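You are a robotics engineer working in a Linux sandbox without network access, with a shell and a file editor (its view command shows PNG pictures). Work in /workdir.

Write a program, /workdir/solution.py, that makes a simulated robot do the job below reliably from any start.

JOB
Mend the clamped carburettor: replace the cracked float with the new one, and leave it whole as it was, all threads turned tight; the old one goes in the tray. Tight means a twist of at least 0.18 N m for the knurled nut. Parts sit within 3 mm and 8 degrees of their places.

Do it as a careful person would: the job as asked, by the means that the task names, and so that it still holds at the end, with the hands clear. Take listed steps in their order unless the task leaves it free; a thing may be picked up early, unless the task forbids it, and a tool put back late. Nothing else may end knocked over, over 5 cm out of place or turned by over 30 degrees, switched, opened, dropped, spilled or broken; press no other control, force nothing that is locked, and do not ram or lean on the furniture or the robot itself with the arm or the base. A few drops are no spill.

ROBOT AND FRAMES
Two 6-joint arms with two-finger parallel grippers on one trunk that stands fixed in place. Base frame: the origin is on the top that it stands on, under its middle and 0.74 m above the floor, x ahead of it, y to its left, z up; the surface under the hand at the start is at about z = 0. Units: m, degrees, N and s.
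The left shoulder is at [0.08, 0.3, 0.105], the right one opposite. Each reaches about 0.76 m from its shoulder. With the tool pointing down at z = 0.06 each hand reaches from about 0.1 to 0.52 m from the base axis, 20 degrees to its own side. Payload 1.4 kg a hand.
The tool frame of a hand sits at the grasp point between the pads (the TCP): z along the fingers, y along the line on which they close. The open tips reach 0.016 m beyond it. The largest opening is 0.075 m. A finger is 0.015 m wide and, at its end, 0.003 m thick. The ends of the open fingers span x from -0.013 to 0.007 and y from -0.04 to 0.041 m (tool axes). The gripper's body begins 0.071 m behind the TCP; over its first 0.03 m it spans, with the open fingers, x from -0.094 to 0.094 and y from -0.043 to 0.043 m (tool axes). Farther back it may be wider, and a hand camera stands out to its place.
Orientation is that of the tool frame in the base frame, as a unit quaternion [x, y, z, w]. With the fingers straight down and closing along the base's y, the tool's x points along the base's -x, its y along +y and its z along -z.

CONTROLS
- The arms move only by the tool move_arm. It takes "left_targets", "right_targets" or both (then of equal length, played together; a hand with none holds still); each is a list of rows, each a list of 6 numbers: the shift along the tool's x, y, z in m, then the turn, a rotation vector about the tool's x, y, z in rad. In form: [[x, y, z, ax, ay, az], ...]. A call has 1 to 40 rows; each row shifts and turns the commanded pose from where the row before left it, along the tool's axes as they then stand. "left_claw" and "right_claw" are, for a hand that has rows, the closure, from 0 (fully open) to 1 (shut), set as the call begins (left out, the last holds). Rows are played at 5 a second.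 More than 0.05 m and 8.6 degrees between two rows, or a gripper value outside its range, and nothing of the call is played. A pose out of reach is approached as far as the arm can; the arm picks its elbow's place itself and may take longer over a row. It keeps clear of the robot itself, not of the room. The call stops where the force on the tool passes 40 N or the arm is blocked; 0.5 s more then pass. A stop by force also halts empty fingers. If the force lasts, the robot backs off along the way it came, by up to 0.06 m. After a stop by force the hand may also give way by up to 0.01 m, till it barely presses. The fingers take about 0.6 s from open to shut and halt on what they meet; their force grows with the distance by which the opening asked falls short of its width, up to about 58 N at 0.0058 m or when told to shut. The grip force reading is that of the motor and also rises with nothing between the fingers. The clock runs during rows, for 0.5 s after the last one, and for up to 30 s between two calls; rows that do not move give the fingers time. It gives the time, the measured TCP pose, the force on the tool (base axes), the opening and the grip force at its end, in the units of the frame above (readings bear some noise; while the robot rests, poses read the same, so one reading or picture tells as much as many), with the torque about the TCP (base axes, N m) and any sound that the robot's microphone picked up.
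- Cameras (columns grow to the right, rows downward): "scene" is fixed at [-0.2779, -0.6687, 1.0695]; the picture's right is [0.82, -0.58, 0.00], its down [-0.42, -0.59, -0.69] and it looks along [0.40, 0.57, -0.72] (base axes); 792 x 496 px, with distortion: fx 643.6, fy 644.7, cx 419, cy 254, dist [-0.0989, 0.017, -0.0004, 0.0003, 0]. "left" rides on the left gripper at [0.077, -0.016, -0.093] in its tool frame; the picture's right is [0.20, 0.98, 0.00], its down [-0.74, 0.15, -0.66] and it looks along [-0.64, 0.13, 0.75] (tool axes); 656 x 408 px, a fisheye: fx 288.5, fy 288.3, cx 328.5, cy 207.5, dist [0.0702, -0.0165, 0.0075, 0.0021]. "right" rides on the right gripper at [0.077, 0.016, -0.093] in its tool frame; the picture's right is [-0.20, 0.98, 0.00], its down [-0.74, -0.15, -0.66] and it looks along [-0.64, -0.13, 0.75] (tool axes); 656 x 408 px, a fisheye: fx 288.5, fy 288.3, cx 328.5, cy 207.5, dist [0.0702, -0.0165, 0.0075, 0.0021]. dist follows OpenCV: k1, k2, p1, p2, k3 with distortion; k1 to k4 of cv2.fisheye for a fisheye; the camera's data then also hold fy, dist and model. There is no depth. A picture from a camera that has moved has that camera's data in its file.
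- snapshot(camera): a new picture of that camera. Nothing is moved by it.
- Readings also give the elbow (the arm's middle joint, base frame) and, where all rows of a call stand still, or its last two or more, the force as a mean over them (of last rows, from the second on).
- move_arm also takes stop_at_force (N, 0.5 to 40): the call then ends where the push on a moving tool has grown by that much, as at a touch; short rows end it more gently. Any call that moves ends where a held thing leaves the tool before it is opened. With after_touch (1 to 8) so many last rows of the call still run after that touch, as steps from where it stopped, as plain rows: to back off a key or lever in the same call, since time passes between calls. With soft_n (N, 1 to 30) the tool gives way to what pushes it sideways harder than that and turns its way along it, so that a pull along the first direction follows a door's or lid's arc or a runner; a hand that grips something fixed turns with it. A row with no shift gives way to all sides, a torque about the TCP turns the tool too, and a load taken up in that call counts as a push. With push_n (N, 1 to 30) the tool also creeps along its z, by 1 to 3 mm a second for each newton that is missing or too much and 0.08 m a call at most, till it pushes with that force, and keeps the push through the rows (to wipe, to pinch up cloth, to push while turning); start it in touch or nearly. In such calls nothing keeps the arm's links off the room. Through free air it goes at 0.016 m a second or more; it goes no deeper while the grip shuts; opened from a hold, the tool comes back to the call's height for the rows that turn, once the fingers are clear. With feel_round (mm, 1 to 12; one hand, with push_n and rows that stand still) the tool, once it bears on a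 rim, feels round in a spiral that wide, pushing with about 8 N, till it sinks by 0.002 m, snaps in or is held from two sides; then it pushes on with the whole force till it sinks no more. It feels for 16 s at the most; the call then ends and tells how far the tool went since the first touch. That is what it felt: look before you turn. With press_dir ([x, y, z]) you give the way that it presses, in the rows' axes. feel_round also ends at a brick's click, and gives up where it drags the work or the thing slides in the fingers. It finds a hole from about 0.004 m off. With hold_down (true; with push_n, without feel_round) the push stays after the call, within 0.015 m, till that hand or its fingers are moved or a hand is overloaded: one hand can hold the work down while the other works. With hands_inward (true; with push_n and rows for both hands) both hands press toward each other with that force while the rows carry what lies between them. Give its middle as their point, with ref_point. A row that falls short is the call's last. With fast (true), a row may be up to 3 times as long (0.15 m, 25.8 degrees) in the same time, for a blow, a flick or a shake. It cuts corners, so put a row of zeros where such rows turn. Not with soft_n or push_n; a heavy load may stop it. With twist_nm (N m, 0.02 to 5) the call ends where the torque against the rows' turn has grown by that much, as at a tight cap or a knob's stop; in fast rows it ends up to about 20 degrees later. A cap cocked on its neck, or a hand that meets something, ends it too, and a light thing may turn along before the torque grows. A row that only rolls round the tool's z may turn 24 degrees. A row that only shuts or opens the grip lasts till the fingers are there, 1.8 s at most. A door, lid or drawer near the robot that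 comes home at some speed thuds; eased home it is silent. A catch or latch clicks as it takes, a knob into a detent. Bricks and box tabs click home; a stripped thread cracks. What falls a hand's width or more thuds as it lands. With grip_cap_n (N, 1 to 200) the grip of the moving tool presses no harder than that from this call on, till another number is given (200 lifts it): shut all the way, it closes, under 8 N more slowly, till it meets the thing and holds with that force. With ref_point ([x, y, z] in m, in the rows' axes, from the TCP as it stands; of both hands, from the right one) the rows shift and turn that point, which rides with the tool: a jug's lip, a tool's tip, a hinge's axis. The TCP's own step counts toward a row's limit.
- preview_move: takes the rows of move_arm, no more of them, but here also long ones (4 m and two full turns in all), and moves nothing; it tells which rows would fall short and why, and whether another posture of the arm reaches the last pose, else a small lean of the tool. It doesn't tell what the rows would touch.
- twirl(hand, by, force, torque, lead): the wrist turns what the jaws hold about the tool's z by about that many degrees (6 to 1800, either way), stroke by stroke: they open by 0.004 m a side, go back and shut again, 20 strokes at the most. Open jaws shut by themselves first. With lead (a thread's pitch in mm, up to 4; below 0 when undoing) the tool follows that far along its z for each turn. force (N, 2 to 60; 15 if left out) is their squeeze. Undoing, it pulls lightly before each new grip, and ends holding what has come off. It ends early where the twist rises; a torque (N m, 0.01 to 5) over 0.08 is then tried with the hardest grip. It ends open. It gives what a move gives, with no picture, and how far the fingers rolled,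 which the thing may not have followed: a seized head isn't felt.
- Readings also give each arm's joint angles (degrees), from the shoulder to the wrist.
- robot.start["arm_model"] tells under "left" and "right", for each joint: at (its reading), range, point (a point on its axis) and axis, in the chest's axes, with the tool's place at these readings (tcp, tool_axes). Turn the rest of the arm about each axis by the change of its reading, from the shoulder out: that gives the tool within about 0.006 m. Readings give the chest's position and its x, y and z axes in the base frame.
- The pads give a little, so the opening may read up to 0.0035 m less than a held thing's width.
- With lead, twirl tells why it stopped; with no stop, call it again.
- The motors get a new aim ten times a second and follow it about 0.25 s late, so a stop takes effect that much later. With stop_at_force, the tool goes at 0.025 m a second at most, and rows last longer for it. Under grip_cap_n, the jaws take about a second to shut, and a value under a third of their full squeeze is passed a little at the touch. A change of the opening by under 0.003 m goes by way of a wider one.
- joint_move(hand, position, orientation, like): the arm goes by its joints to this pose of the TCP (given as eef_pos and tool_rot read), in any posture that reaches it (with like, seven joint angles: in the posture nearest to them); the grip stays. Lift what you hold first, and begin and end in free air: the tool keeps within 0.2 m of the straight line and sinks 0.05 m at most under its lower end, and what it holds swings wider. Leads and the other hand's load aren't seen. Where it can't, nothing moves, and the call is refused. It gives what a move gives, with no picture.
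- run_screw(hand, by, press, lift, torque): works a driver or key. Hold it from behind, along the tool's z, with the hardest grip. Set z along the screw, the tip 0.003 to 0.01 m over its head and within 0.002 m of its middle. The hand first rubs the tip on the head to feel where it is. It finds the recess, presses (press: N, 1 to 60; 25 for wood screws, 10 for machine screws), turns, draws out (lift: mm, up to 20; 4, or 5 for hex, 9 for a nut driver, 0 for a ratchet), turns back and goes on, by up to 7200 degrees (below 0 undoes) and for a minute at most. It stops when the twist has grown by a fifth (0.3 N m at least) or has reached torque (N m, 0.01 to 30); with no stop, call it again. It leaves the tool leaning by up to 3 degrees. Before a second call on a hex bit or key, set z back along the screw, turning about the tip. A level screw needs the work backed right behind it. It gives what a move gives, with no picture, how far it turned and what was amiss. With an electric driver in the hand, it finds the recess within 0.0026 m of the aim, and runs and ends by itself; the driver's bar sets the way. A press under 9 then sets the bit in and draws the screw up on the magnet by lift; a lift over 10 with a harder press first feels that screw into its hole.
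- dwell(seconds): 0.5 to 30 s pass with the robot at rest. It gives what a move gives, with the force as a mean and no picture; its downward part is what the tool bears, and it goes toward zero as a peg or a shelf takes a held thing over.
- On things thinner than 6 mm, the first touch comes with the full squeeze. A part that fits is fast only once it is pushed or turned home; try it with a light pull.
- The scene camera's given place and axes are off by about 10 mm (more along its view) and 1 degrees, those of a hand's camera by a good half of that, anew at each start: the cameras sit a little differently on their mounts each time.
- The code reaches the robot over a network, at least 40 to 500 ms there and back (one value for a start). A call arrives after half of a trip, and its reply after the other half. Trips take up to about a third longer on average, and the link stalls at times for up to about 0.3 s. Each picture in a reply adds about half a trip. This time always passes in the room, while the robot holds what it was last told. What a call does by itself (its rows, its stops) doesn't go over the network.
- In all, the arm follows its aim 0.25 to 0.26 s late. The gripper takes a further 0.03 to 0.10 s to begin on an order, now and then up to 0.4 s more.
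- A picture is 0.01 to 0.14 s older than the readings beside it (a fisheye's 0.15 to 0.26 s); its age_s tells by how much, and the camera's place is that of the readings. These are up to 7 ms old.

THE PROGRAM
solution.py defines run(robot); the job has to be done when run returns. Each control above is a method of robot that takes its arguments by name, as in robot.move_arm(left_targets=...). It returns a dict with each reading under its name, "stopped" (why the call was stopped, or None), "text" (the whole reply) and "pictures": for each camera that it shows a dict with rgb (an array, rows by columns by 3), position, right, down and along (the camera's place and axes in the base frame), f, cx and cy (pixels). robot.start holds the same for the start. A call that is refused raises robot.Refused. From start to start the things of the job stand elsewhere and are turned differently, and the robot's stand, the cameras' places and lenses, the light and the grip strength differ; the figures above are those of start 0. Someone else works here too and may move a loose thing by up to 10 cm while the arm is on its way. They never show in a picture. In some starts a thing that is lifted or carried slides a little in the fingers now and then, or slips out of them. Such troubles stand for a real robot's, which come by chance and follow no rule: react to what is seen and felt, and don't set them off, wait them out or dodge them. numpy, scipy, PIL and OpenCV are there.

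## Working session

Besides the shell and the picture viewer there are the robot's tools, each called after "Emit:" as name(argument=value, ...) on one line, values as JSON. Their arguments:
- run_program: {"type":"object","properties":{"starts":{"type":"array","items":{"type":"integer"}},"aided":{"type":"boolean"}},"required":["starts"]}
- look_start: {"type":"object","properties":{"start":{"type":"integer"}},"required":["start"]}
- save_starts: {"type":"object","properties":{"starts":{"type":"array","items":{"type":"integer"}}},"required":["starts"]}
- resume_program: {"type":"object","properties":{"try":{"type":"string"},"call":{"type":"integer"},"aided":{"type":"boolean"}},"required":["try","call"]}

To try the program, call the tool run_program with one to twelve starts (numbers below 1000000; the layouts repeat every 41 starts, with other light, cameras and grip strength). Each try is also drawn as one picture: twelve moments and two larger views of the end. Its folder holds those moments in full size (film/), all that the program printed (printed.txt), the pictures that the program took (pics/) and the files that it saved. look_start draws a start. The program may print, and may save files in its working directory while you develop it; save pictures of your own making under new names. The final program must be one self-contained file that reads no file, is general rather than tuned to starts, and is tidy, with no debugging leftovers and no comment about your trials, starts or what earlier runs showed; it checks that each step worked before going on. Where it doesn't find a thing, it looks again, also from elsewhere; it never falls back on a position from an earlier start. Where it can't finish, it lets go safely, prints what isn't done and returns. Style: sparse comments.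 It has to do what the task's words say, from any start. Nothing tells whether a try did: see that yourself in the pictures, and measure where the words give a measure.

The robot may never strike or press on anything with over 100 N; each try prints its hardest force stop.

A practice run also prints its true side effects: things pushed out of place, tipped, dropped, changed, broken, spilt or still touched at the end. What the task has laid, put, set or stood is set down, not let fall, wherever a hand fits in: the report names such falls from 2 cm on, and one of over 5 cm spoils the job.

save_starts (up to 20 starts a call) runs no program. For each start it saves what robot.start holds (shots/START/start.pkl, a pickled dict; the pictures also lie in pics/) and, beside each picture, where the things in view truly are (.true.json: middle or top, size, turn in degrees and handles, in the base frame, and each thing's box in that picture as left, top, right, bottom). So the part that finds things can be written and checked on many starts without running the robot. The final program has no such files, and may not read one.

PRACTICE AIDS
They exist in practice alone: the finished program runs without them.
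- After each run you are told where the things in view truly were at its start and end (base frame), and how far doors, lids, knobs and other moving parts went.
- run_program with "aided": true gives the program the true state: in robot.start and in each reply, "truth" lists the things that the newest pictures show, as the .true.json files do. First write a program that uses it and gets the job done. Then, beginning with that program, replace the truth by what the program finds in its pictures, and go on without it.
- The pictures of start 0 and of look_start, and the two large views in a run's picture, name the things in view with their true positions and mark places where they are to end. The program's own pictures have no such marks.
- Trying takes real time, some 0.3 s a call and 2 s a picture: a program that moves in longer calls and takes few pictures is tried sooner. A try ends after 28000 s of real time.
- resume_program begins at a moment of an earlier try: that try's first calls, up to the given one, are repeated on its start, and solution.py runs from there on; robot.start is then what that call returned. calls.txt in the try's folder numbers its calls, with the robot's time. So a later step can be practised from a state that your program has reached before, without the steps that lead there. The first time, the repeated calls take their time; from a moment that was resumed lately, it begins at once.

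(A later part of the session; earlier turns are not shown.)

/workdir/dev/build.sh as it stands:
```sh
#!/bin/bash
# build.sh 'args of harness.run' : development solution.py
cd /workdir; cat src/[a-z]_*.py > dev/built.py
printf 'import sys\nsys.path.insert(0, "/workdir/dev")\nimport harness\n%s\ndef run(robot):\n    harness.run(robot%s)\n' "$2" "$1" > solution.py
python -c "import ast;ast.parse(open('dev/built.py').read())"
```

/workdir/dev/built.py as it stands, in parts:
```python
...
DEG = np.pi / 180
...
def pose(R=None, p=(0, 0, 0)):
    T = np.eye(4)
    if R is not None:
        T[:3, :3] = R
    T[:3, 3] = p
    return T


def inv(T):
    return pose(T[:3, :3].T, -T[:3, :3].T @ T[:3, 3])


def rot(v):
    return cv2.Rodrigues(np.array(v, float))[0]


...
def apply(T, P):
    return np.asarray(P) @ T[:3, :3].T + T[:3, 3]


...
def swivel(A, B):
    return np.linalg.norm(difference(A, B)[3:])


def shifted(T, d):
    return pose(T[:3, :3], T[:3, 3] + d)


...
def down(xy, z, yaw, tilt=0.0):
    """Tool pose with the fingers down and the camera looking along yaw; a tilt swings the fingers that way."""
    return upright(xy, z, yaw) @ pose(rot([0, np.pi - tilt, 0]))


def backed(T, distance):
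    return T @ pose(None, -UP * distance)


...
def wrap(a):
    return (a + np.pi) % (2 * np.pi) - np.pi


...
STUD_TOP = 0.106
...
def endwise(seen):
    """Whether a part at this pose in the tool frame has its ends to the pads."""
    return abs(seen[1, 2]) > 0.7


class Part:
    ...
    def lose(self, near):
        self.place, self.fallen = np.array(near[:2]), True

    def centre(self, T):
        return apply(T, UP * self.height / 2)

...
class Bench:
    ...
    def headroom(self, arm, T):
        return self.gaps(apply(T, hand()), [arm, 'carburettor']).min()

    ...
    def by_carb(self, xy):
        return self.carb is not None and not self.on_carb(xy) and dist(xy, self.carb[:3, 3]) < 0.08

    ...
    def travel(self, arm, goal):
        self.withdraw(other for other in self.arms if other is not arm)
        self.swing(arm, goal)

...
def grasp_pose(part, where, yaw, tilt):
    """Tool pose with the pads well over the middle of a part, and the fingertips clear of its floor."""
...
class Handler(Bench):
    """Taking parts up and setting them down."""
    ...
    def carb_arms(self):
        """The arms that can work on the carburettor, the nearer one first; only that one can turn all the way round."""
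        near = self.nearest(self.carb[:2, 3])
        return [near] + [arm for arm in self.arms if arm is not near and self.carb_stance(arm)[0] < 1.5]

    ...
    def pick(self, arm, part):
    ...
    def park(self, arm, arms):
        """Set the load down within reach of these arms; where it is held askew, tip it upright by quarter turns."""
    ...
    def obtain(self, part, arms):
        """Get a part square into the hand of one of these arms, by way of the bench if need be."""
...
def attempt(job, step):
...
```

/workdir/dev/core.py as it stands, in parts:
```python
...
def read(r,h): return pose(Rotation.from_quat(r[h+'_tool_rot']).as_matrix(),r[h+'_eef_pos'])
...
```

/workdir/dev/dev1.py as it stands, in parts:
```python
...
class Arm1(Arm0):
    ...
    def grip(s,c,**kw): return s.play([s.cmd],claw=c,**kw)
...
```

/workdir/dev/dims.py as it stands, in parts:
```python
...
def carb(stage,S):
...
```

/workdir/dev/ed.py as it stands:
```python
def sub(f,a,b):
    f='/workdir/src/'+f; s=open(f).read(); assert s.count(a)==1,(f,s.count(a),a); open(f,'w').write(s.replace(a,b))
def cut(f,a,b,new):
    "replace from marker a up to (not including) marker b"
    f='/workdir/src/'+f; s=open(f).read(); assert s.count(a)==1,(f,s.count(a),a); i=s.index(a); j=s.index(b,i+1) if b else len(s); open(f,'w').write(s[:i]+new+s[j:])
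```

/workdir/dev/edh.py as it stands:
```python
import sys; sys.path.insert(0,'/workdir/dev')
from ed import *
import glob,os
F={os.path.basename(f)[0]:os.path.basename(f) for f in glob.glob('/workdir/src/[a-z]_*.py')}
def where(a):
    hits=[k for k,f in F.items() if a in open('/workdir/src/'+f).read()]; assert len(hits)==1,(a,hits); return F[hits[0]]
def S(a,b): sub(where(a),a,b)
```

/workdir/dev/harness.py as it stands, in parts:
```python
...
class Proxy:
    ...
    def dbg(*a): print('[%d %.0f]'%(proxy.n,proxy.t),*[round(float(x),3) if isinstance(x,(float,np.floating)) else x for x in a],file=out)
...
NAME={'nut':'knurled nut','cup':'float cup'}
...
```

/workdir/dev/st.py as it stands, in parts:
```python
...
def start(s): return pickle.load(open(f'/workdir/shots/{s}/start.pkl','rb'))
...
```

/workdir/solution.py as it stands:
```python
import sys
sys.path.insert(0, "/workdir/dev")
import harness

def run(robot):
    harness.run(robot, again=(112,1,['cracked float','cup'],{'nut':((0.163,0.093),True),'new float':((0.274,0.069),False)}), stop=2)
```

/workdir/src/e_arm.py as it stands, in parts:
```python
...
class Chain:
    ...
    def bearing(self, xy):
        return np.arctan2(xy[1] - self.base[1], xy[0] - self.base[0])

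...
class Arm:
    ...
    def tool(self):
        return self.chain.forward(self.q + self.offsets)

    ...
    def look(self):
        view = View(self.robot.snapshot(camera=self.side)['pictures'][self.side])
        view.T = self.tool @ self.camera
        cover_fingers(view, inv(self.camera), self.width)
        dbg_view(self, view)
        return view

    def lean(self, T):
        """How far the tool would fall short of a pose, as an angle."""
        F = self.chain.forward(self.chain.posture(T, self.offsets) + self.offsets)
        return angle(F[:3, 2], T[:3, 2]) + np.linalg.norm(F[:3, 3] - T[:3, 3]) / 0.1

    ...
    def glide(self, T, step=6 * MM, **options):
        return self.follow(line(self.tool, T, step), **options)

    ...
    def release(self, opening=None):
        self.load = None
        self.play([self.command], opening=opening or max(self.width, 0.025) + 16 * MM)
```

View /tmp/m.png

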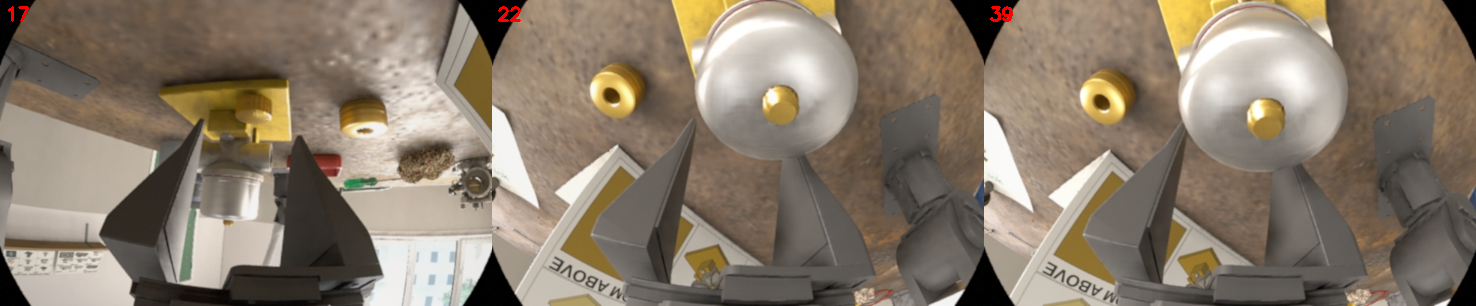

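```bash
cd /workdir/dev; cat > /tmp/e5.py <<'EOF'
exec(open('/workdir/dev/edh.py').read())
S("            if half > 0.05:\n","            if half > 0.05 or self.by_carb(around):\n")
S("""    def strain(self, arm, poses, part=None):""","""    def screened(self, eye, point):
        \"\"\"Whether the carburettor stands between a camera and a point beside it.\"\"\"
        P = apply(inv(self.carb), np.linspace(eye, point, 30))
        return self.by_carb(point) and ((np.hypot(P[:, 0], P[:, 1]) < 0.033) & (P[:, 2] < STUD_TOP)).any()

    def strain(self, arm, poses, part=None):""")
S("""            cost += 0.5 * (swivel(goal, arm.tool) > 10 * DEG) + 14 * endwise(inv(goal) @ where)
""","""            cost += 1.5 * (swivel(goal, arm.tool) > 10 * DEG) + 14 * endwise(inv(goal) @ where)
            cost += 10 * self.screened((backed(goal, 0.045) @ arm.camera)[:3, 3], part.centre(where))
""")
EOF
python /tmp/e5.py; cat >> harness.py <<'EOF'
def plate(names=('nut','nut','new float'),seed=0):
    "let parts go over the clamp's plate from a tilted hand, and get them back"
    def test(job,proxy):
        rng=np.random.default_rng(seed+int(proxy.start['pictures']['scene']['rgb'].sum())); P={p.name:p for p in job.parts}
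        def tr(part):
            t=[t for t in proxy.truth or [] if t['name']==NAME.get(part.name,part.name)]; c=[t for t in proxy.truth or [] if t['name']=='clamped carburettor']
            return t and c and (np.round((np.array(t[0]['centre'])-[*c[0]['centre'][:2],0])*1000).astype(int).tolist(),round(t[0]['tilt']))
        for name in names:
            part=P[name.strip('+')]; n0=t0=None; lying=name.endswith('+')
            try:
                arm=B.attempt(job,lambda job:job.obtain(part,job.carb_arms()[:1]))
                if lying:
                    arm.grip=arm.grip@B.pose(None,B.UP*part.height/2)@B.pose(B.rot([0,np.pi/2,0]))@B.pose(None,-B.UP*part.height/2); part.fallen=True
                    job.park(arm,[arm]); real=B.endwise; cost=B.Handler.plan_grasp
                    def forced(self,arm,part,where):
                        a=where[:3,2]; y=np.arctan2(a[1],a[0])+np.pi/2; y=min((y,y+np.pi),key=lambda y:abs(B.wrap(y-arm.chain.bearing(part.place))))
                        return B.grasp_pose(part,where,y,0)
                    B.Handler.plan_grasp=forced
                    try: B.attempt(job,lambda job:job.pick(arm,part))
                    finally: B.Handler.plan_grasp=cost
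                for _ in range(200):
                    xy=B.apply(job.carb,[rng.choice([-1,1])*rng.uniform(.052,.056),rng.uniform(-.035,.035),0])[:2]
                    yaw=np.arctan2(*(job.carb[:2,3]-xy)[::-1]); tilt=38*B.DEG
                    if abs(B.wrap(yaw-arm.chain.bearing(xy)))>np.pi/2: yaw,tilt=yaw+np.pi,-tilt
                    T=B.down(xy,.03+part.radius*.6,yaw,tilt)
                    if arm.lean(T)<.03 and job.headroom(arm,T)>.005: break
                try:
                    job.travel(arm,B.backed(T,.05)); arm.glide(T,.006); arm.release(); part.lose(job.carb[:3,3]); arm.glide(B.backed(T,.06),.01)
                except B.Setback as e: B.dbg('real trouble',e)
                n0,t0=proxy.n,proxy.t; B.dbg('#### DROP',name); i0=len(proxy.log)
                arm=B.attempt(job,lambda job:job.obtain(part,job.carb_arms()[:1]))
                job.travel(arm,B.shifted(arm.tool,B.UP*(.15-arm.tool[2,3]))); arm.look()
                t=[t['tilt'] for t in proxy.truth or [] if t['name']==NAME.get(part.name,part.name)]
                res='OK' if t and (t[0]<15 or part.reversible and t[0]>165) else 'WRONG %s'%(t,)
                B.attempt(job,lambda job:job.park(job.obtain(part,job.arms),[arm]))
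            except (B.GiveUp,B.Setback) as e: res='FAIL %s'%e
            first=None
            for e in proxy.log[i0:] if n0 else []:
                keep,proxy.truth=proxy.truth,e['truth']; first=first or tr(part); proxy.truth=keep
            B.dbg('#### RESULT',name,first,'calls',n0,proxy.n,'secs',t0 and round(proxy.t-t0),res)
            if 'FAIL' in res: return
    return test
EOF
cd ..; dev/build.sh ", again=(112,1,['cracked float','cup'],{'nut':((0.163,0.093),True),'new float':((0.274,0.069),False)}), stop=2, extra=harness.plate(('nut','nut+','new float'))" 'harness.QUIET=True'
```

```text
(no output)
```

Emit:
resume_program(try="047_start112", call=84, aided=true)

```text
start 112: the program ran to its end; ended at 1349 s after 400 calls; force stops 0; side effects: none; picture: runs/050_start112/film.png
truly, at the start (base frame, m): clamped carburettor middle [0.163, 0.093, 0.053], turned -109.0 degrees; new float middle [0.274, 0.069, 0.011], turned -179.0 degrees; float cup middle [0.163, 0.093, 0.083], turned -109.0 degrees; knurled nut middle [0.163, 0.093, 0.107], turned -109.0 degrees; scrap top [0.182, -0.131, 0.004], turned -102.0 degrees; idle screw middle [0.483, -0.252, 0.079], turned to 180.0 degrees (shut 0.0, open 540.0); choke knob middle [0.448, -0.218, 0.054], slid to 0.0 (shut 0.0, open 0.013); throttle lever middle [0.47, -0.243, 0.047], turned to -0.0 degrees (shut 0.0, open 75.0); carburettor leaflet middle [0.421, 0.321, 0.133], turned -89.0 degrees; stripped carburettor middle [0.493, -0.208, 0.046], turned -70.0 degrees; oily cotton waste middle [0.367, -0.134, 0.016]; float pin middle [0.553, -0.324, 0.001], turned -37.0 degrees; jet needle middle [0.57, -0.289, 0.001], turned -44.0 degrees; big screwdriver middle [0.307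, -0.361, 0.013], turned 33.0 degrees; fallen leaf middle [0.484, -0.452, 0.001], turned -120.0 degrees; float bowl middle [0.572, -0.396, 0.02], turned -48.0 degrees
truly, at the end (base frame, m): clamped carburettor middle [0.163, 0.093, 0.053], turned -109.0 degrees; new float middle [0.274, 0.069, 0.011], turned -179.0 degrees; float cup middle [0.162, 0.093, 0.083], turned -108.0 degrees; knurled nut middle [0.178, 0.134, 0.018], turned -94.0 degrees; big screwdriver middle [0.307, -0.361, 0.013], turned 33.0 degrees; tray middle [0.182, -0.131, 0.012], turned -102.0 degrees; carburettor leaflet middle [0.421, 0.321, 0.133], turned -89.0 degrees; oily cotton waste middle [0.367, -0.134, 0.016]; choke knob middle [0.448, -0.218, 0.054], slid to 0.0 (shut 0.0, open 0.013); fallen leaf middle [0.484, -0.452, 0.001], turned -120.0 degrees; idle screw middle [0.483, -0.252, 0.079], turned to 180.0 degrees (shut 0.0, open 540.0); throttle lever middle [0.47, -0.243, 0.047], turned to -0.0 degrees (shut 0.0, open 75.0); pilot jet middle [0.495, -0.215, 0.083], turned -70.0 degrees; stripped carburettor middle [0.493, -0.208, 0.046], turned -70.0 degrees; plunger nut middle [0.528, -0.064, 0.006], turned -125.0 degrees; bowl screw middle [0.51, -0.089, 0.003], turned 72.0 degrees
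truly, parts that move: idle screw turns from 0 (shut) to 540 (open) degrees: 180 at the start, 180 to 180 on the way, 180 at the end; choke knob slides from 0 (shut) to 13 (open) mm: 0 at the start, 0 to 0 on the way, 0 at the end; throttle lever turns from 0 (shut) to 75 (open) degrees: -0 at the start, -0 to -0 on the way, -0 at the end
[400] FINISHED
real 1072.3981037139893 robot 1348.9
```

```bash
cd /workdir; cp -r src dev/src_v36 2>/dev/null; grep -E '####|>>>|plan|spotted' runs/050_start112/dbg.txt | cut -c1-220 | head -100; wc -l src/*
```

```text
[13 226] spotted nut 0.667 [184.92 127.99  14.03]
[14 226] plan nut -129.018 38.0 [0. 0. 1.]
[17 238] spotted nut 0.53 False
[17 238] >>> Trying again: the nut has been moved.
[20 246] spotted nut 0.649 [186.88 130.79  18.51]
[20 246] >>> Trying again: the nut is out of the left hand's reach.
[28 270] spotted nut 0.53 False
[34 288] spotted nut 0.53 False
[37 299] spotted nut 0.669 [190.21 131.53  18.41]
[37 299] >>> Trying again: the nut was not seen where it had been.
[40 310] spotted nut 0.65 [189.77 130.24  19.22]
[41 310] plan nut -127.609 38.0 [-0.   -0.01  1.  ]
[44 320] spotted nut 0.555 [208.66 138.09  24.55]
[45 320] plan nut -12.373 0.0 [-0.98  0.21  0.02]
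[48 333] spotted nut 0.732 [188.05 124.36  24.99]
[49 333] plan nut 56.733 -20.0 [-0.84  0.55  0.01]
[52 342] spotted nut 0.53 False
[52 342] >>> Trying again: the nut has been moved.
[55 354] spotted nut 0.541 [189.18 129.87  18.15]
[56 354] plan nut -127.796 38.0 [-0. -0.  1.]
[59 362] spotted nut 0.574 [188.22 130.32  21.21]
[60 362] plan nut 52.072 -20.0 [0.15 0.18 0.97]
[63 376] spotted nut 0.818 [189.8  123.2   21.97]
[80 416] spotted nut 0.768 [157.22 435.88  12.45]
[81 416] plan nut 9.463 0.0 [ 0.01 -0.    1.  ]
[84 423] spotted nut 0.797 [153.89 437.74   7.61]
[97 451] spotted nut 0.836 [217.28 239.56  11.61]
[98 451] plan nut 23.998 0.0 [ 0. -0.  1.]
[101 456] spotted nut 0.977 [219.45 237.94   8.21]
[110 478] #### DROP nut
[113 483] spotted nut 0.698 [164.64 136.47  12.36]
[114 483] plan nut -102.395 38.0 [-0.27 -0.01  0.96]
[117 495] spotted nut 0.53 False
[117 495] >>> Trying again: the nut has been moved.
[120 500] spotted nut 0.62 [163.48 139.98  23.16]
[121 500] plan nut -102.121 38.0 [-0.   -0.01  1.  ]
[124 510] spotted nut 0.53 False
[124 510] >>> Trying again: the nut has been moved.
[127 515] spotted nut 0.541 [163.72 139.96  22.94]
[128 515] plan nut -102.061 38.0 [-0. -0.  1.]
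[131 525] spotted nut 0.53 False
[131 525] >>> Trying again: the nut has been moved.
[134 530] spotted nut 0.53 False
[140 551] spotted nut 0.53 False
[143 563] spotted nut 0.53 False
[146 577] spotted nut 0.53 False
[149 589] spotted nut 0.53 False
[152 596] spotted nut 0.53 False
[155 606] spotted nut 0.53 False
[160 623] spotted nut 0.53 False
[163 630] spotted nut 0.53 False
[166 637] spotted nut 0.53 False
[171 649] spotted nut 0.53 False
[174 658] spotted nut 0.53 False
[177 670] spotted nut 0.53 False
[182 687] spotted nut 0.53 False
[185 694] spotted nut 0.53 False
[188 702] spotted nut 0.53 False
[193 717] spotted nut 0.53 False
[196 728] spotted nut 0.53 False
[201 744] spotted nut 0.53 False
[204 756] spotted nut 0.53 False
[209 773] spotted nut 0.662 [164.99 141.24  22.15]
[209 773] >>> Trying again: the nut was not seen where it had been.
[214 794] spotted nut 0.46 False
[220 811] spotted nut 0.53 False
[223 822] spotted nut 0.686 [165.1  141.82  21.44]
[223 822] >>> Trying again: the nut was not seen where it had been.
[226 832] spotted nut 0.655 [165.17 139.91  22.01]
[227 832] plan nut -101.706 38.0 [-0. -0.  1.]
[230 840] spotted nut 0.53 False
[230 840] >>> Trying again: the nut has been moved.
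[233 845] spotted nut 0.53 False
[239 861] spotted nut 0.53 False
[242 871] spotted nut 0.624 [165.27 141.56  20.97]
[242 871] >>> Trying again: the nut was not seen where it had been.
[247 892] spotted nut 0.53 False
[253 906] spotted nut 0.53 False
[256 917] spotted nut 0.58 [165.06 142.71  24.32]
[256 917] >>> Trying again: the nut was not seen where it had been.
[259 925] spotted nut 0.578 [165.02 140.7   23.63]
[260 925] plan nut -101.614 38.0 [-0.   -0.01  1.  ]
[263 935] spotted nut 0.53 False
[263 935] >>> Trying again: the nut has been moved.
[266 940] spotted nut 0.53 False
[272 957] spotted nut 0.53 False
[275 967] spotted nut 0.53 False
[278 979] spotted nut 0.53 False
[281 993] spotted nut 0.53 False
[284 1006] spotted nut 0.53 False
[287 1013] spotted nut 0.53 False
[290 1024] spotted nut 0.53 False
[295 1041] spotted nut 0.53 False
[298 1048] spotted nut 0.53 False
[301 1055] spotted nut 0.53 False
[306 1068] spotted nut 0.53 False
[309 1078] spotted nut 0.53 False
[312 1091] spotted nut 0.53 False
[317 1109] spotted nut 0.53 False
[320 1117] spotted nut 0.53 False
  144 src/a_geometry.py
  210 src/b_view.py
   38 src/c_models.py
  272 src/d_search.py
  230 src/e_arm.py
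  453 src/f_bench.py
  286 src/g_job.py
  242 src/h_job.py
 1875 total
```

```bash
cd /workdir; cat dev/harness.py; cat dev/build.sh dev/final.sh
```

```text
"""Development wrapper: logging, checkpoints."""
import sys, pickle, glob, os, time, traceback
sys.path.insert(0,'/workdir/dev')
import numpy as np
np.set_printoptions(precision=2,suppress=True,linewidth=170)
import built as B
KNOWN=('every row','time_s','left_','right_','left joints','right joints','taken','stops so far','chest','stopped','text','pictures','truth')
QUIET=False
class Proxy:
    slips=[]; near=9
    def __init__(s,robot,n=0):
        s.robot,s.start,s.Refused,s.n,s.t,s.truth,s.log=robot,robot.start,robot.Refused,n,robot.start.get('time_s',0),robot.start.get('truth'),[]
    def __getattr__(s,name):
        f=getattr(s.robot,name)
        def call(**kw):
            arm=s.slips and name=='move_arm' and [a for a in s.job.arms if a.load and a.side+'_targets' in kw and B.dist(a.tool[:3,3],s.job.carb[:3,3])<s.near]
            if arm:
                arm=arm[0]; key=arm.side+'_targets'; rows=kw[key]; k=s.slips[0]; m=len(rows) if s.near>1 else min(len(rows),12); s.slips[0]-=m
                if k<m:
                    slips,s.slips=s.slips[1:],[]
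                    if k: call(**{**kw,key:rows[:k]})
                    call(**{key:rows[k:k+3],arm.side+'_claw':1-(arm.width+.012)/.075})
                    r=call(**{key:[[0]*6],arm.side+'_claw':1}); s.slips=slips
                    B.dbg('#### INJECT',arm.load.name,np.array(r[arm.side+'_eef_pos'])*1000,'carb',s.job.carb[:2,3]*1000,'width',r[arm.side+'_width'])
                    return dict(r,stopped='injected')
            r=f(**kw); s.n+=1; s.t=r.get('time_s',s.t)
            if r.get('pictures'):
                s.picture=list(r['pictures'].values())[0]; s.truth=r.get('truth')
                if kw.get('camera')=='scene': s.log.append(dict(kind='scene',n=s.n,picture=s.picture,truth=s.truth))
            s.reply=r
            odd={k:v for k,v in r.items() if not k.startswith(KNOWN)}
            if odd or r.get('stopped'): B.dbg('REPLY',name,r.get('stopped'),odd,'widths',r.get('left_width'),r.get('right_width'))
            return r
        return call
def setup(proxy,state):
    out=open('dbg.txt','w',buffering=1)
    def dbg(*a): print('[%d %.0f]'%(proxy.n,proxy.t),*[round(float(x),3) if isinstance(x,(float,np.floating)) else x for x in a],file=out)
    def say(*a):
        dbg('>>>',*a)
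        if not QUIET or 'again' not in str(a[0]): print('[%d]'%proxy.n,*a)
    B.print=say
    def dbg_view(arm,view):
        job=state['job']; fr=sys._getframe(2)
        proxy.log.append(dict(kind='hand',n=proxy.n,caller=fr.f_code.co_name,caller2=fr.f_back.f_code.co_name,picture=proxy.picture,truth=proxy.truth,side=arm.side,tool=arm.tool,camera=arm.camera,width=arm.width,q=arm.q,offsets=arm.offsets,
            load=arm.load and arm.load.name,grip=arm.grip,carb=job.carb,leaflet=job.leaflet,mounted=[p.name for p in job.mounted],part=getattr(fr.f_locals.get('part'),'name',None),duds={p.name:list(p.duds) for p in job.parts},around=fr.f_locals.get('around'),half=fr.f_locals.get('half'),fallen={p.name:(p.fallen,None) for p in job.parts},tray=job.tray,places={p.name:p.place for p in job.parts}))
        if proxy.truth: dbg('  truth',' '.join('%s%s%s'%(t['name'].split()[0][:5],np.round(np.array(t['centre'][:2]+t['foot_top_z'][:1])*1000).astype(int).tolist(),'T%d'%t['tilt'] if t['tilt']>1 else '') for t in proxy.truth if t['name'] in ('knurled nut','float cup','cracked float','new float','tray')))
    def dbg_follow(arm,Q,led,ok):
        state.setdefault('follows',[]).append(dict(n=proxy.n,side=arm.side,Q=np.array(Q),led=np.array(led),q=arm.q,ok=ok,force=arm.force,load=arm.load and arm.load.name))
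    def dbg_held(job,arm):
        tr={t['name']:t for t in proxy.truth or []}
        t=arm.load and tr.get({'nut':'knurled nut','cup':'float cup'}.get(arm.load.name,arm.load.name))
        if t and 'clamped carburettor' in tr:
            want=np.r_[np.array(t['centre'][:2])-tr['clamped carburettor']['centre'][:2],t['foot_top_z'][0]]
            err=B.apply(arm.carried,B.UP*arm.load.height/2)-B.UP*arm.load.height/2-job.carb[:3,3]-want
            dbg('  HELD ERR',arm.load.name,'tool axes',err@arm.tool[:3,:3]*1000)
    B.dbg,B.dbg_view,B.dbg_follow,B.dbg_held=dbg,dbg_view,dbg_follow,dbg_held
def save(job,proxy,k):
    job.robot=None
    for a in job.arms: a.robot=None
    pickle.dump((job,proxy.n,k),open(f'ck{k}.pkl','wb'))
    job.robot=proxy
    for a in job.arms: a.robot=proxy
    B.dbg('== checkpoint',k)
def run(robot,ck=None,again=None,extra=None,stop=99,inject=0,seed=0,gap=330,near=9,skip=()):
    state={}; proxy=Proxy(robot); setup(proxy,state); t0=time.time()
    try:
        if ck:
            job,proxy.n,first=pickle.load(open(glob.glob(f'/workdir/runs/{ck[0]}*/ck{ck[1]}.pkl')[0],'rb')); job.robot=proxy; job.__dict__.setdefault('leaflet_score',.6)
            for a in job.arms: a.robot=proxy; a.__dict__.setdefault('dropped',None)
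            for p,f in zip(job.parts,B.make_parts()): f.place=p.place; f.lift=getattr(p,'lift',0.); f.fallen=getattr(p,'fallen',False); f.axis=getattr(p,'axis',None); f.duds=getattr(p,'duds',[]); p.__dict__.update(f.__dict__)
        elif again:
            now=proxy.start; proxy.start=pickle.load(open(f'/workdir/shots/{again[0]}/start.pkl','rb')); job=state['job']=proxy.job=B.Job(proxy); first=again[1]
            P={p.name:p for p in job.parts}; job.mounted=[P[n] for n in again[2]]
            for a in job.arms: a.note(now); a.command=a.reported; a.astray=True; a.resume(); a.release(.055)
            seek,job.seek=job.seek,lambda *a:None; job.survey(); del job.seek
            for n,(xy,fallen) in again[3].items(): P[n].place=np.array(xy); P[n].fallen=fallen
        else: job,first=B.Job(proxy),0
        state['job']=proxy.job=job
        proxy.near=near
        if inject and not any(s in os.getcwd() for s in skip): proxy.slips=list(np.random.default_rng(seed+int(robot.start['pictures']['scene']['rgb'].sum())).integers(5,gap,inject))
        for k in range(first,min(stop,len(B.STEPS))):
            B.dbg('=====',B.STEPS[k][0],'real %.0f'%(time.time()-t0)); B.attempt(job,B.STEPS[k][1]); save(job,proxy,k+1)
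        if extra: extra(job,proxy)
        B.print('FINISHED')
    except (B.GiveUp,B.Setback) as e: B.print('GAVE UP',e)
    except Exception: B.print(traceback.format_exc())
    finally:
        for e in proxy.log: e['picture']=dict(e['picture'],rgb=B.cv2.imencode('.png',np.ascontiguousarray(e['picture']['rgb']))[1])
        pickle.dump(proxy.log,open('log.pkl','wb')); pickle.dump(state.get('follows'),open('follows.pkl','wb')); print('real',time.time()-t0,'robot',proxy.t)
NAME={'nut':'knurled nut','cup':'float cup'}
def drops(count,seed=0,names=('nut','cup','nut','cup','new float')):
    "drop parts from a tilted hand at random places, and get them back"
    def test(job,proxy):
        rng=np.random.default_rng(seed+int(proxy.start['pictures']['scene']['rgb'].sum())); P={p.name:p for p in job.parts}; left=list(names)
        def tr(part):
            t=[t for t in proxy.truth or [] if t['name']==NAME.get(part.name,part.name)]
            return t and (np.round(np.array(t[0]['centre'])*1000).astype(int).tolist(),t[0]['tilt'])
        for k in range(count):
            if not left: return
            part=P[left[rng.integers(len(left))]]; n0=t0=None
            try:
                arm=B.attempt(job,lambda job:job.obtain(part,job.arms))
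                while True:
                    b=-np.sign(arm.chain.base[1])*rng.uniform(-55,80)*B.DEG; xy=arm.chain.base+rng.uniform(.16,.32)*B.pointing(b)[:2]
                    yaw=b+rng.uniform(-1.3,1.3); T=B.down(xy,.15,yaw,rng.choice([-1,1])*rng.uniform(20,50)*B.DEG)
                    if xy[0]<.27 and job.headroom(arm,T)>.03 and arm.lean(T)<.02 and job.gaps(np.array([[*xy,0.]]),[*job.arms,'carburettor']).min()>.03 and B.dist(xy,job.carb[:2,3])>.05: break
                try:
                    job.travel(arm,T); arm.load=None; part.lose(xy)
                    arm.play([B.rolled(arm.command,.3)],opening=.075)
                except B.Setback as e: B.dbg('real trouble',e)
                n0,t0=proxy.n,proxy.t; B.dbg('#### DROP',part.name,xy*1000)
                i0=len(proxy.log)
                arm=B.attempt(job,lambda job:job.obtain(part,job.carb_arms()[:1]))
                job.travel(arm,B.shifted(arm.tool,B.UP*(.15-arm.tool[2,3]))); arm.look(); t=tr(part)
                res='OK' if t and (t[1]<15 or part.reversible and t[1]>165) else 'WRONG %s'%(t,)
                B.attempt(job,lambda job:job.park(job.obtain(part,job.arms),[arm]))
            except (B.GiveUp,B.Setback) as e:
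                res='FAIL %s'%e; left=[n for n in left if n!=part.name]; part.place=None
                for a in job.arms:
                    if a.load: a.release()
            first=[t for e in proxy.log[i0:] for t in e['truth'] or [] if t['name']==NAME.get(part.name,part.name)] if n0 else []
            B.dbg('#### RESULT',part.name,first and (np.round(np.array(first[0]['centre'])*1000).astype(int).tolist(),first[0]['tilt']),'calls',n0,proxy.n,'secs',t0 and round(proxy.t-t0),res)
    return test
def flips(names=('nut','cup')):
    "turn parts upside down by the program's own tipping, and let it right them again"
    def test(job,proxy):
        P={p.name:p for p in job.parts}
        for name in names:
            part=P[name]; n0,t0=proxy.n,proxy.t; B.dbg('#### FLIP',name)
            try:
                arm=B.attempt(job,lambda job:job.obtain(part,job.arms))
                arm.grip=arm.grip@B.pose(B.rot([0,np.pi,0]),B.UP*part.height); part.fallen=True
                arm=B.attempt(job,lambda job:job.obtain(part,job.carb_arms()[:1]))
                job.travel(arm,B.shifted(arm.tool,B.UP*(.15-arm.tool[2,3]))); arm.look()
                res=[t['tilt'] for t in proxy.truth or [] if t['name']==NAME.get(name,name)]
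                B.attempt(job,lambda job:job.park(job.obtain(part,job.arms),[arm]))
            except (B.GiveUp,B.Setback) as e: res='FAIL %s'%e
            B.dbg('#### RESULT',name,'calls',n0,proxy.n,'secs',round(proxy.t-t0),res)
    return test
def settle(job,proxy):
    "old and new friction lead, on moves like those over the stud"
    import textwrap
    ns=dict(vars(B)); exec(textwrap.dedent(open('/workdir/dev/old_follow.txt').read()),ns)
    new=B.Arm.follow; old=ns['follow']; arm=job.carb_arms()[0]; xy=job.carb[:2,3]; yaw=job.carb_stance(arm)[1]; MM=B.MM
    job.travel(arm,B.down(xy,.15,yaw)); job.sight(arm)
    V={'old':(old,None,.4),'n50':(new,(.2,.5),0),'n30':(new,(.2,.3),.3)}
    fr={k:np.radians([[0.65,1.05,1.15,1.5,1.3,1.5]]*2) if k=='old' else arm.friction.copy() for k in V}; res={k:[] for k in V}
    rng=np.random.default_rng(1)
    for k in range(12):
        away=np.r_[rng.uniform(-.004,.004,2),rng.uniform(.012,.03)]; G=B.down(xy-rng.uniform(-.015,.03)*B.unit(xy-arm.chain.base)+rng.uniform(-.01,.01,2),rng.uniform(.136,.15),yaw)
        far=B.shifted(G,[*(-.06*B.unit(xy-arm.chain.base)+rng.uniform(-.02,.02,2)),.01])
        for name,(f,gains,g) in V.items():
            B.Arm.follow=f; B.GAINS=gains; arm.friction=fr[name]; aim=G; out=[]
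            arm.follow(B.line(arm.tool,far,.02)); arm.follow(B.line(arm.tool,B.shifted(G,away),.015))
            for t in range(3):
                high=B.shifted(aim,B.UP*8*MM); arm.follow(B.line(arm.tool,high,4*MM)+B.line(high,aim,2.7*MM))
                miss=(arm.tool-G)[:3,3]; out.append(miss*1000); aim=B.shifted(aim,-g*miss*[1,1,0])
            res[name].append(out)
    for name in res:
        r=np.array(res[name]); lat=np.hypot(r[...,0],r[...,1])
        print(name,'q1 %.0f'%np.degrees(arm.q[1]),'lateral rms',np.sqrt((lat**2).mean(0)),'best of 3 <1.1: %d'%(lat.min(1)<1.1).sum(),'z rms',np.sqrt((r[...,2]**2).mean(0)),'friction',np.degrees(fr[name][:,:4]).round(1).tolist())
def plate(names=('nut','nut','new float'),seed=0):
    "let parts go over the clamp's plate from a tilted hand, and get them back"
    def test(job,proxy):
        rng=np.random.default_rng(seed+int(proxy.start['pictures']['scene']['rgb'].sum())); P={p.name:p for p in job.parts}
        def tr(part):
            t=[t for t in proxy.truth or [] if t['name']==NAME.get(part.name,part.name)]; c=[t for t in proxy.truth or [] if t['name']=='clamped carburettor']
            return t and c and (np.round((np.array(t[0]['centre'])-[*c[0]['centre'][:2],0])*1000).astype(int).tolist(),round(t[0]['tilt']))
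        for name in names:
            part=P[name.strip('+')]; n0=t0=None; lying=name.endswith('+')
            try:
                arm=B.attempt(job,lambda job:job.obtain(part,job.carb_arms()[:1]))
                if lying:
                    arm.grip=arm.grip@B.pose(None,B.UP*part.height/2)@B.pose(B.rot([0,np.pi/2,0]))@B.pose(None,-B.UP*part.height/2); part.fallen=True
                    job.park(arm,[arm]); real=B.endwise; cost=B.Handler.plan_grasp
                    def forced(self,arm,part,where):
                        a=where[:3,2]; y=np.arctan2(a[1],a[0])+np.pi/2; y=min((y,y+np.pi),key=lambda y:abs(B.wrap(y-arm.chain.bearing(part.place))))
                        return B.grasp_pose(part,where,y,0)
                    B.Handler.plan_grasp=forced
                    try: B.attempt(job,lambda job:job.pick(arm,part))
                    finally: B.Handler.plan_grasp=cost
                for _ in range(200):
                    xy=B.apply(job.carb,[rng.choice([-1,1])*rng.uniform(.052,.056),rng.uniform(-.035,.035),0])[:2]
                    yaw=np.arctan2(*(job.carb[:2,3]-xy)[::-1]); tilt=38*B.DEG
                    if abs(B.wrap(yaw-arm.chain.bearing(xy)))>np.pi/2: yaw,tilt=yaw+np.pi,-tilt
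                    T=B.down(xy,.03+part.radius*.6,yaw,tilt)
                    if arm.lean(T)<.03 and job.headroom(arm,T)>.005: break
                try:
                    job.travel(arm,B.backed(T,.05)); arm.glide(T,.006); arm.release(); part.lose(job.carb[:3,3]); arm.glide(B.backed(T,.06),.01)
                except B.Setback as e: B.dbg('real trouble',e)
                n0,t0=proxy.n,proxy.t; B.dbg('#### DROP',name); i0=len(proxy.log)
                arm=B.attempt(job,lambda job:job.obtain(part,job.carb_arms()[:1]))
                job.travel(arm,B.shifted(arm.tool,B.UP*(.15-arm.tool[2,3]))); arm.look()
                t=[t['tilt'] for t in proxy.truth or [] if t['name']==NAME.get(part.name,part.name)]
                res='OK' if t and (t[0]<15 or part.reversible and t[0]>165) else 'WRONG %s'%(t,)
                B.attempt(job,lambda job:job.park(job.obtain(part,job.arms),[arm]))
            except (B.GiveUp,B.Setback) as e: res='FAIL %s'%e
            first=None
            for e in proxy.log[i0:] if n0 else []:
                keep,proxy.truth=proxy.truth,e['truth']; first=first or tr(part); proxy.truth=keep
            B.dbg('#### RESULT',name,first,'calls',n0,proxy.n,'secs',t0 and round(proxy.t-t0),res)
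            if 'FAIL' in res: return
    return test
#!/bin/bash
# build.sh 'args of harness.run' : development solution.py
cd /workdir; cat src/[a-z]_*.py > dev/built.py
printf 'import sys\nsys.path.insert(0, "/workdir/dev")\nimport harness\n%s\ndef run(robot):\n    harness.run(robot%s)\n' "$2" "$1" > solution.py
python -c "import ast;ast.parse(open('dev/built.py').read())"
#!/bin/bash
# clean self-contained solution.py
cd /workdir; cat src/[a-z]_*.py | grep -v -E '^\s*dbg(_view|_follow|_held)?\(' > solution.py
python -c "import ast;ast.parse(open('solution.py').read())"; grep -n dbg solution.py; python -m pyflakes solution.py 2>&1 | head -20; wc solution.py
```

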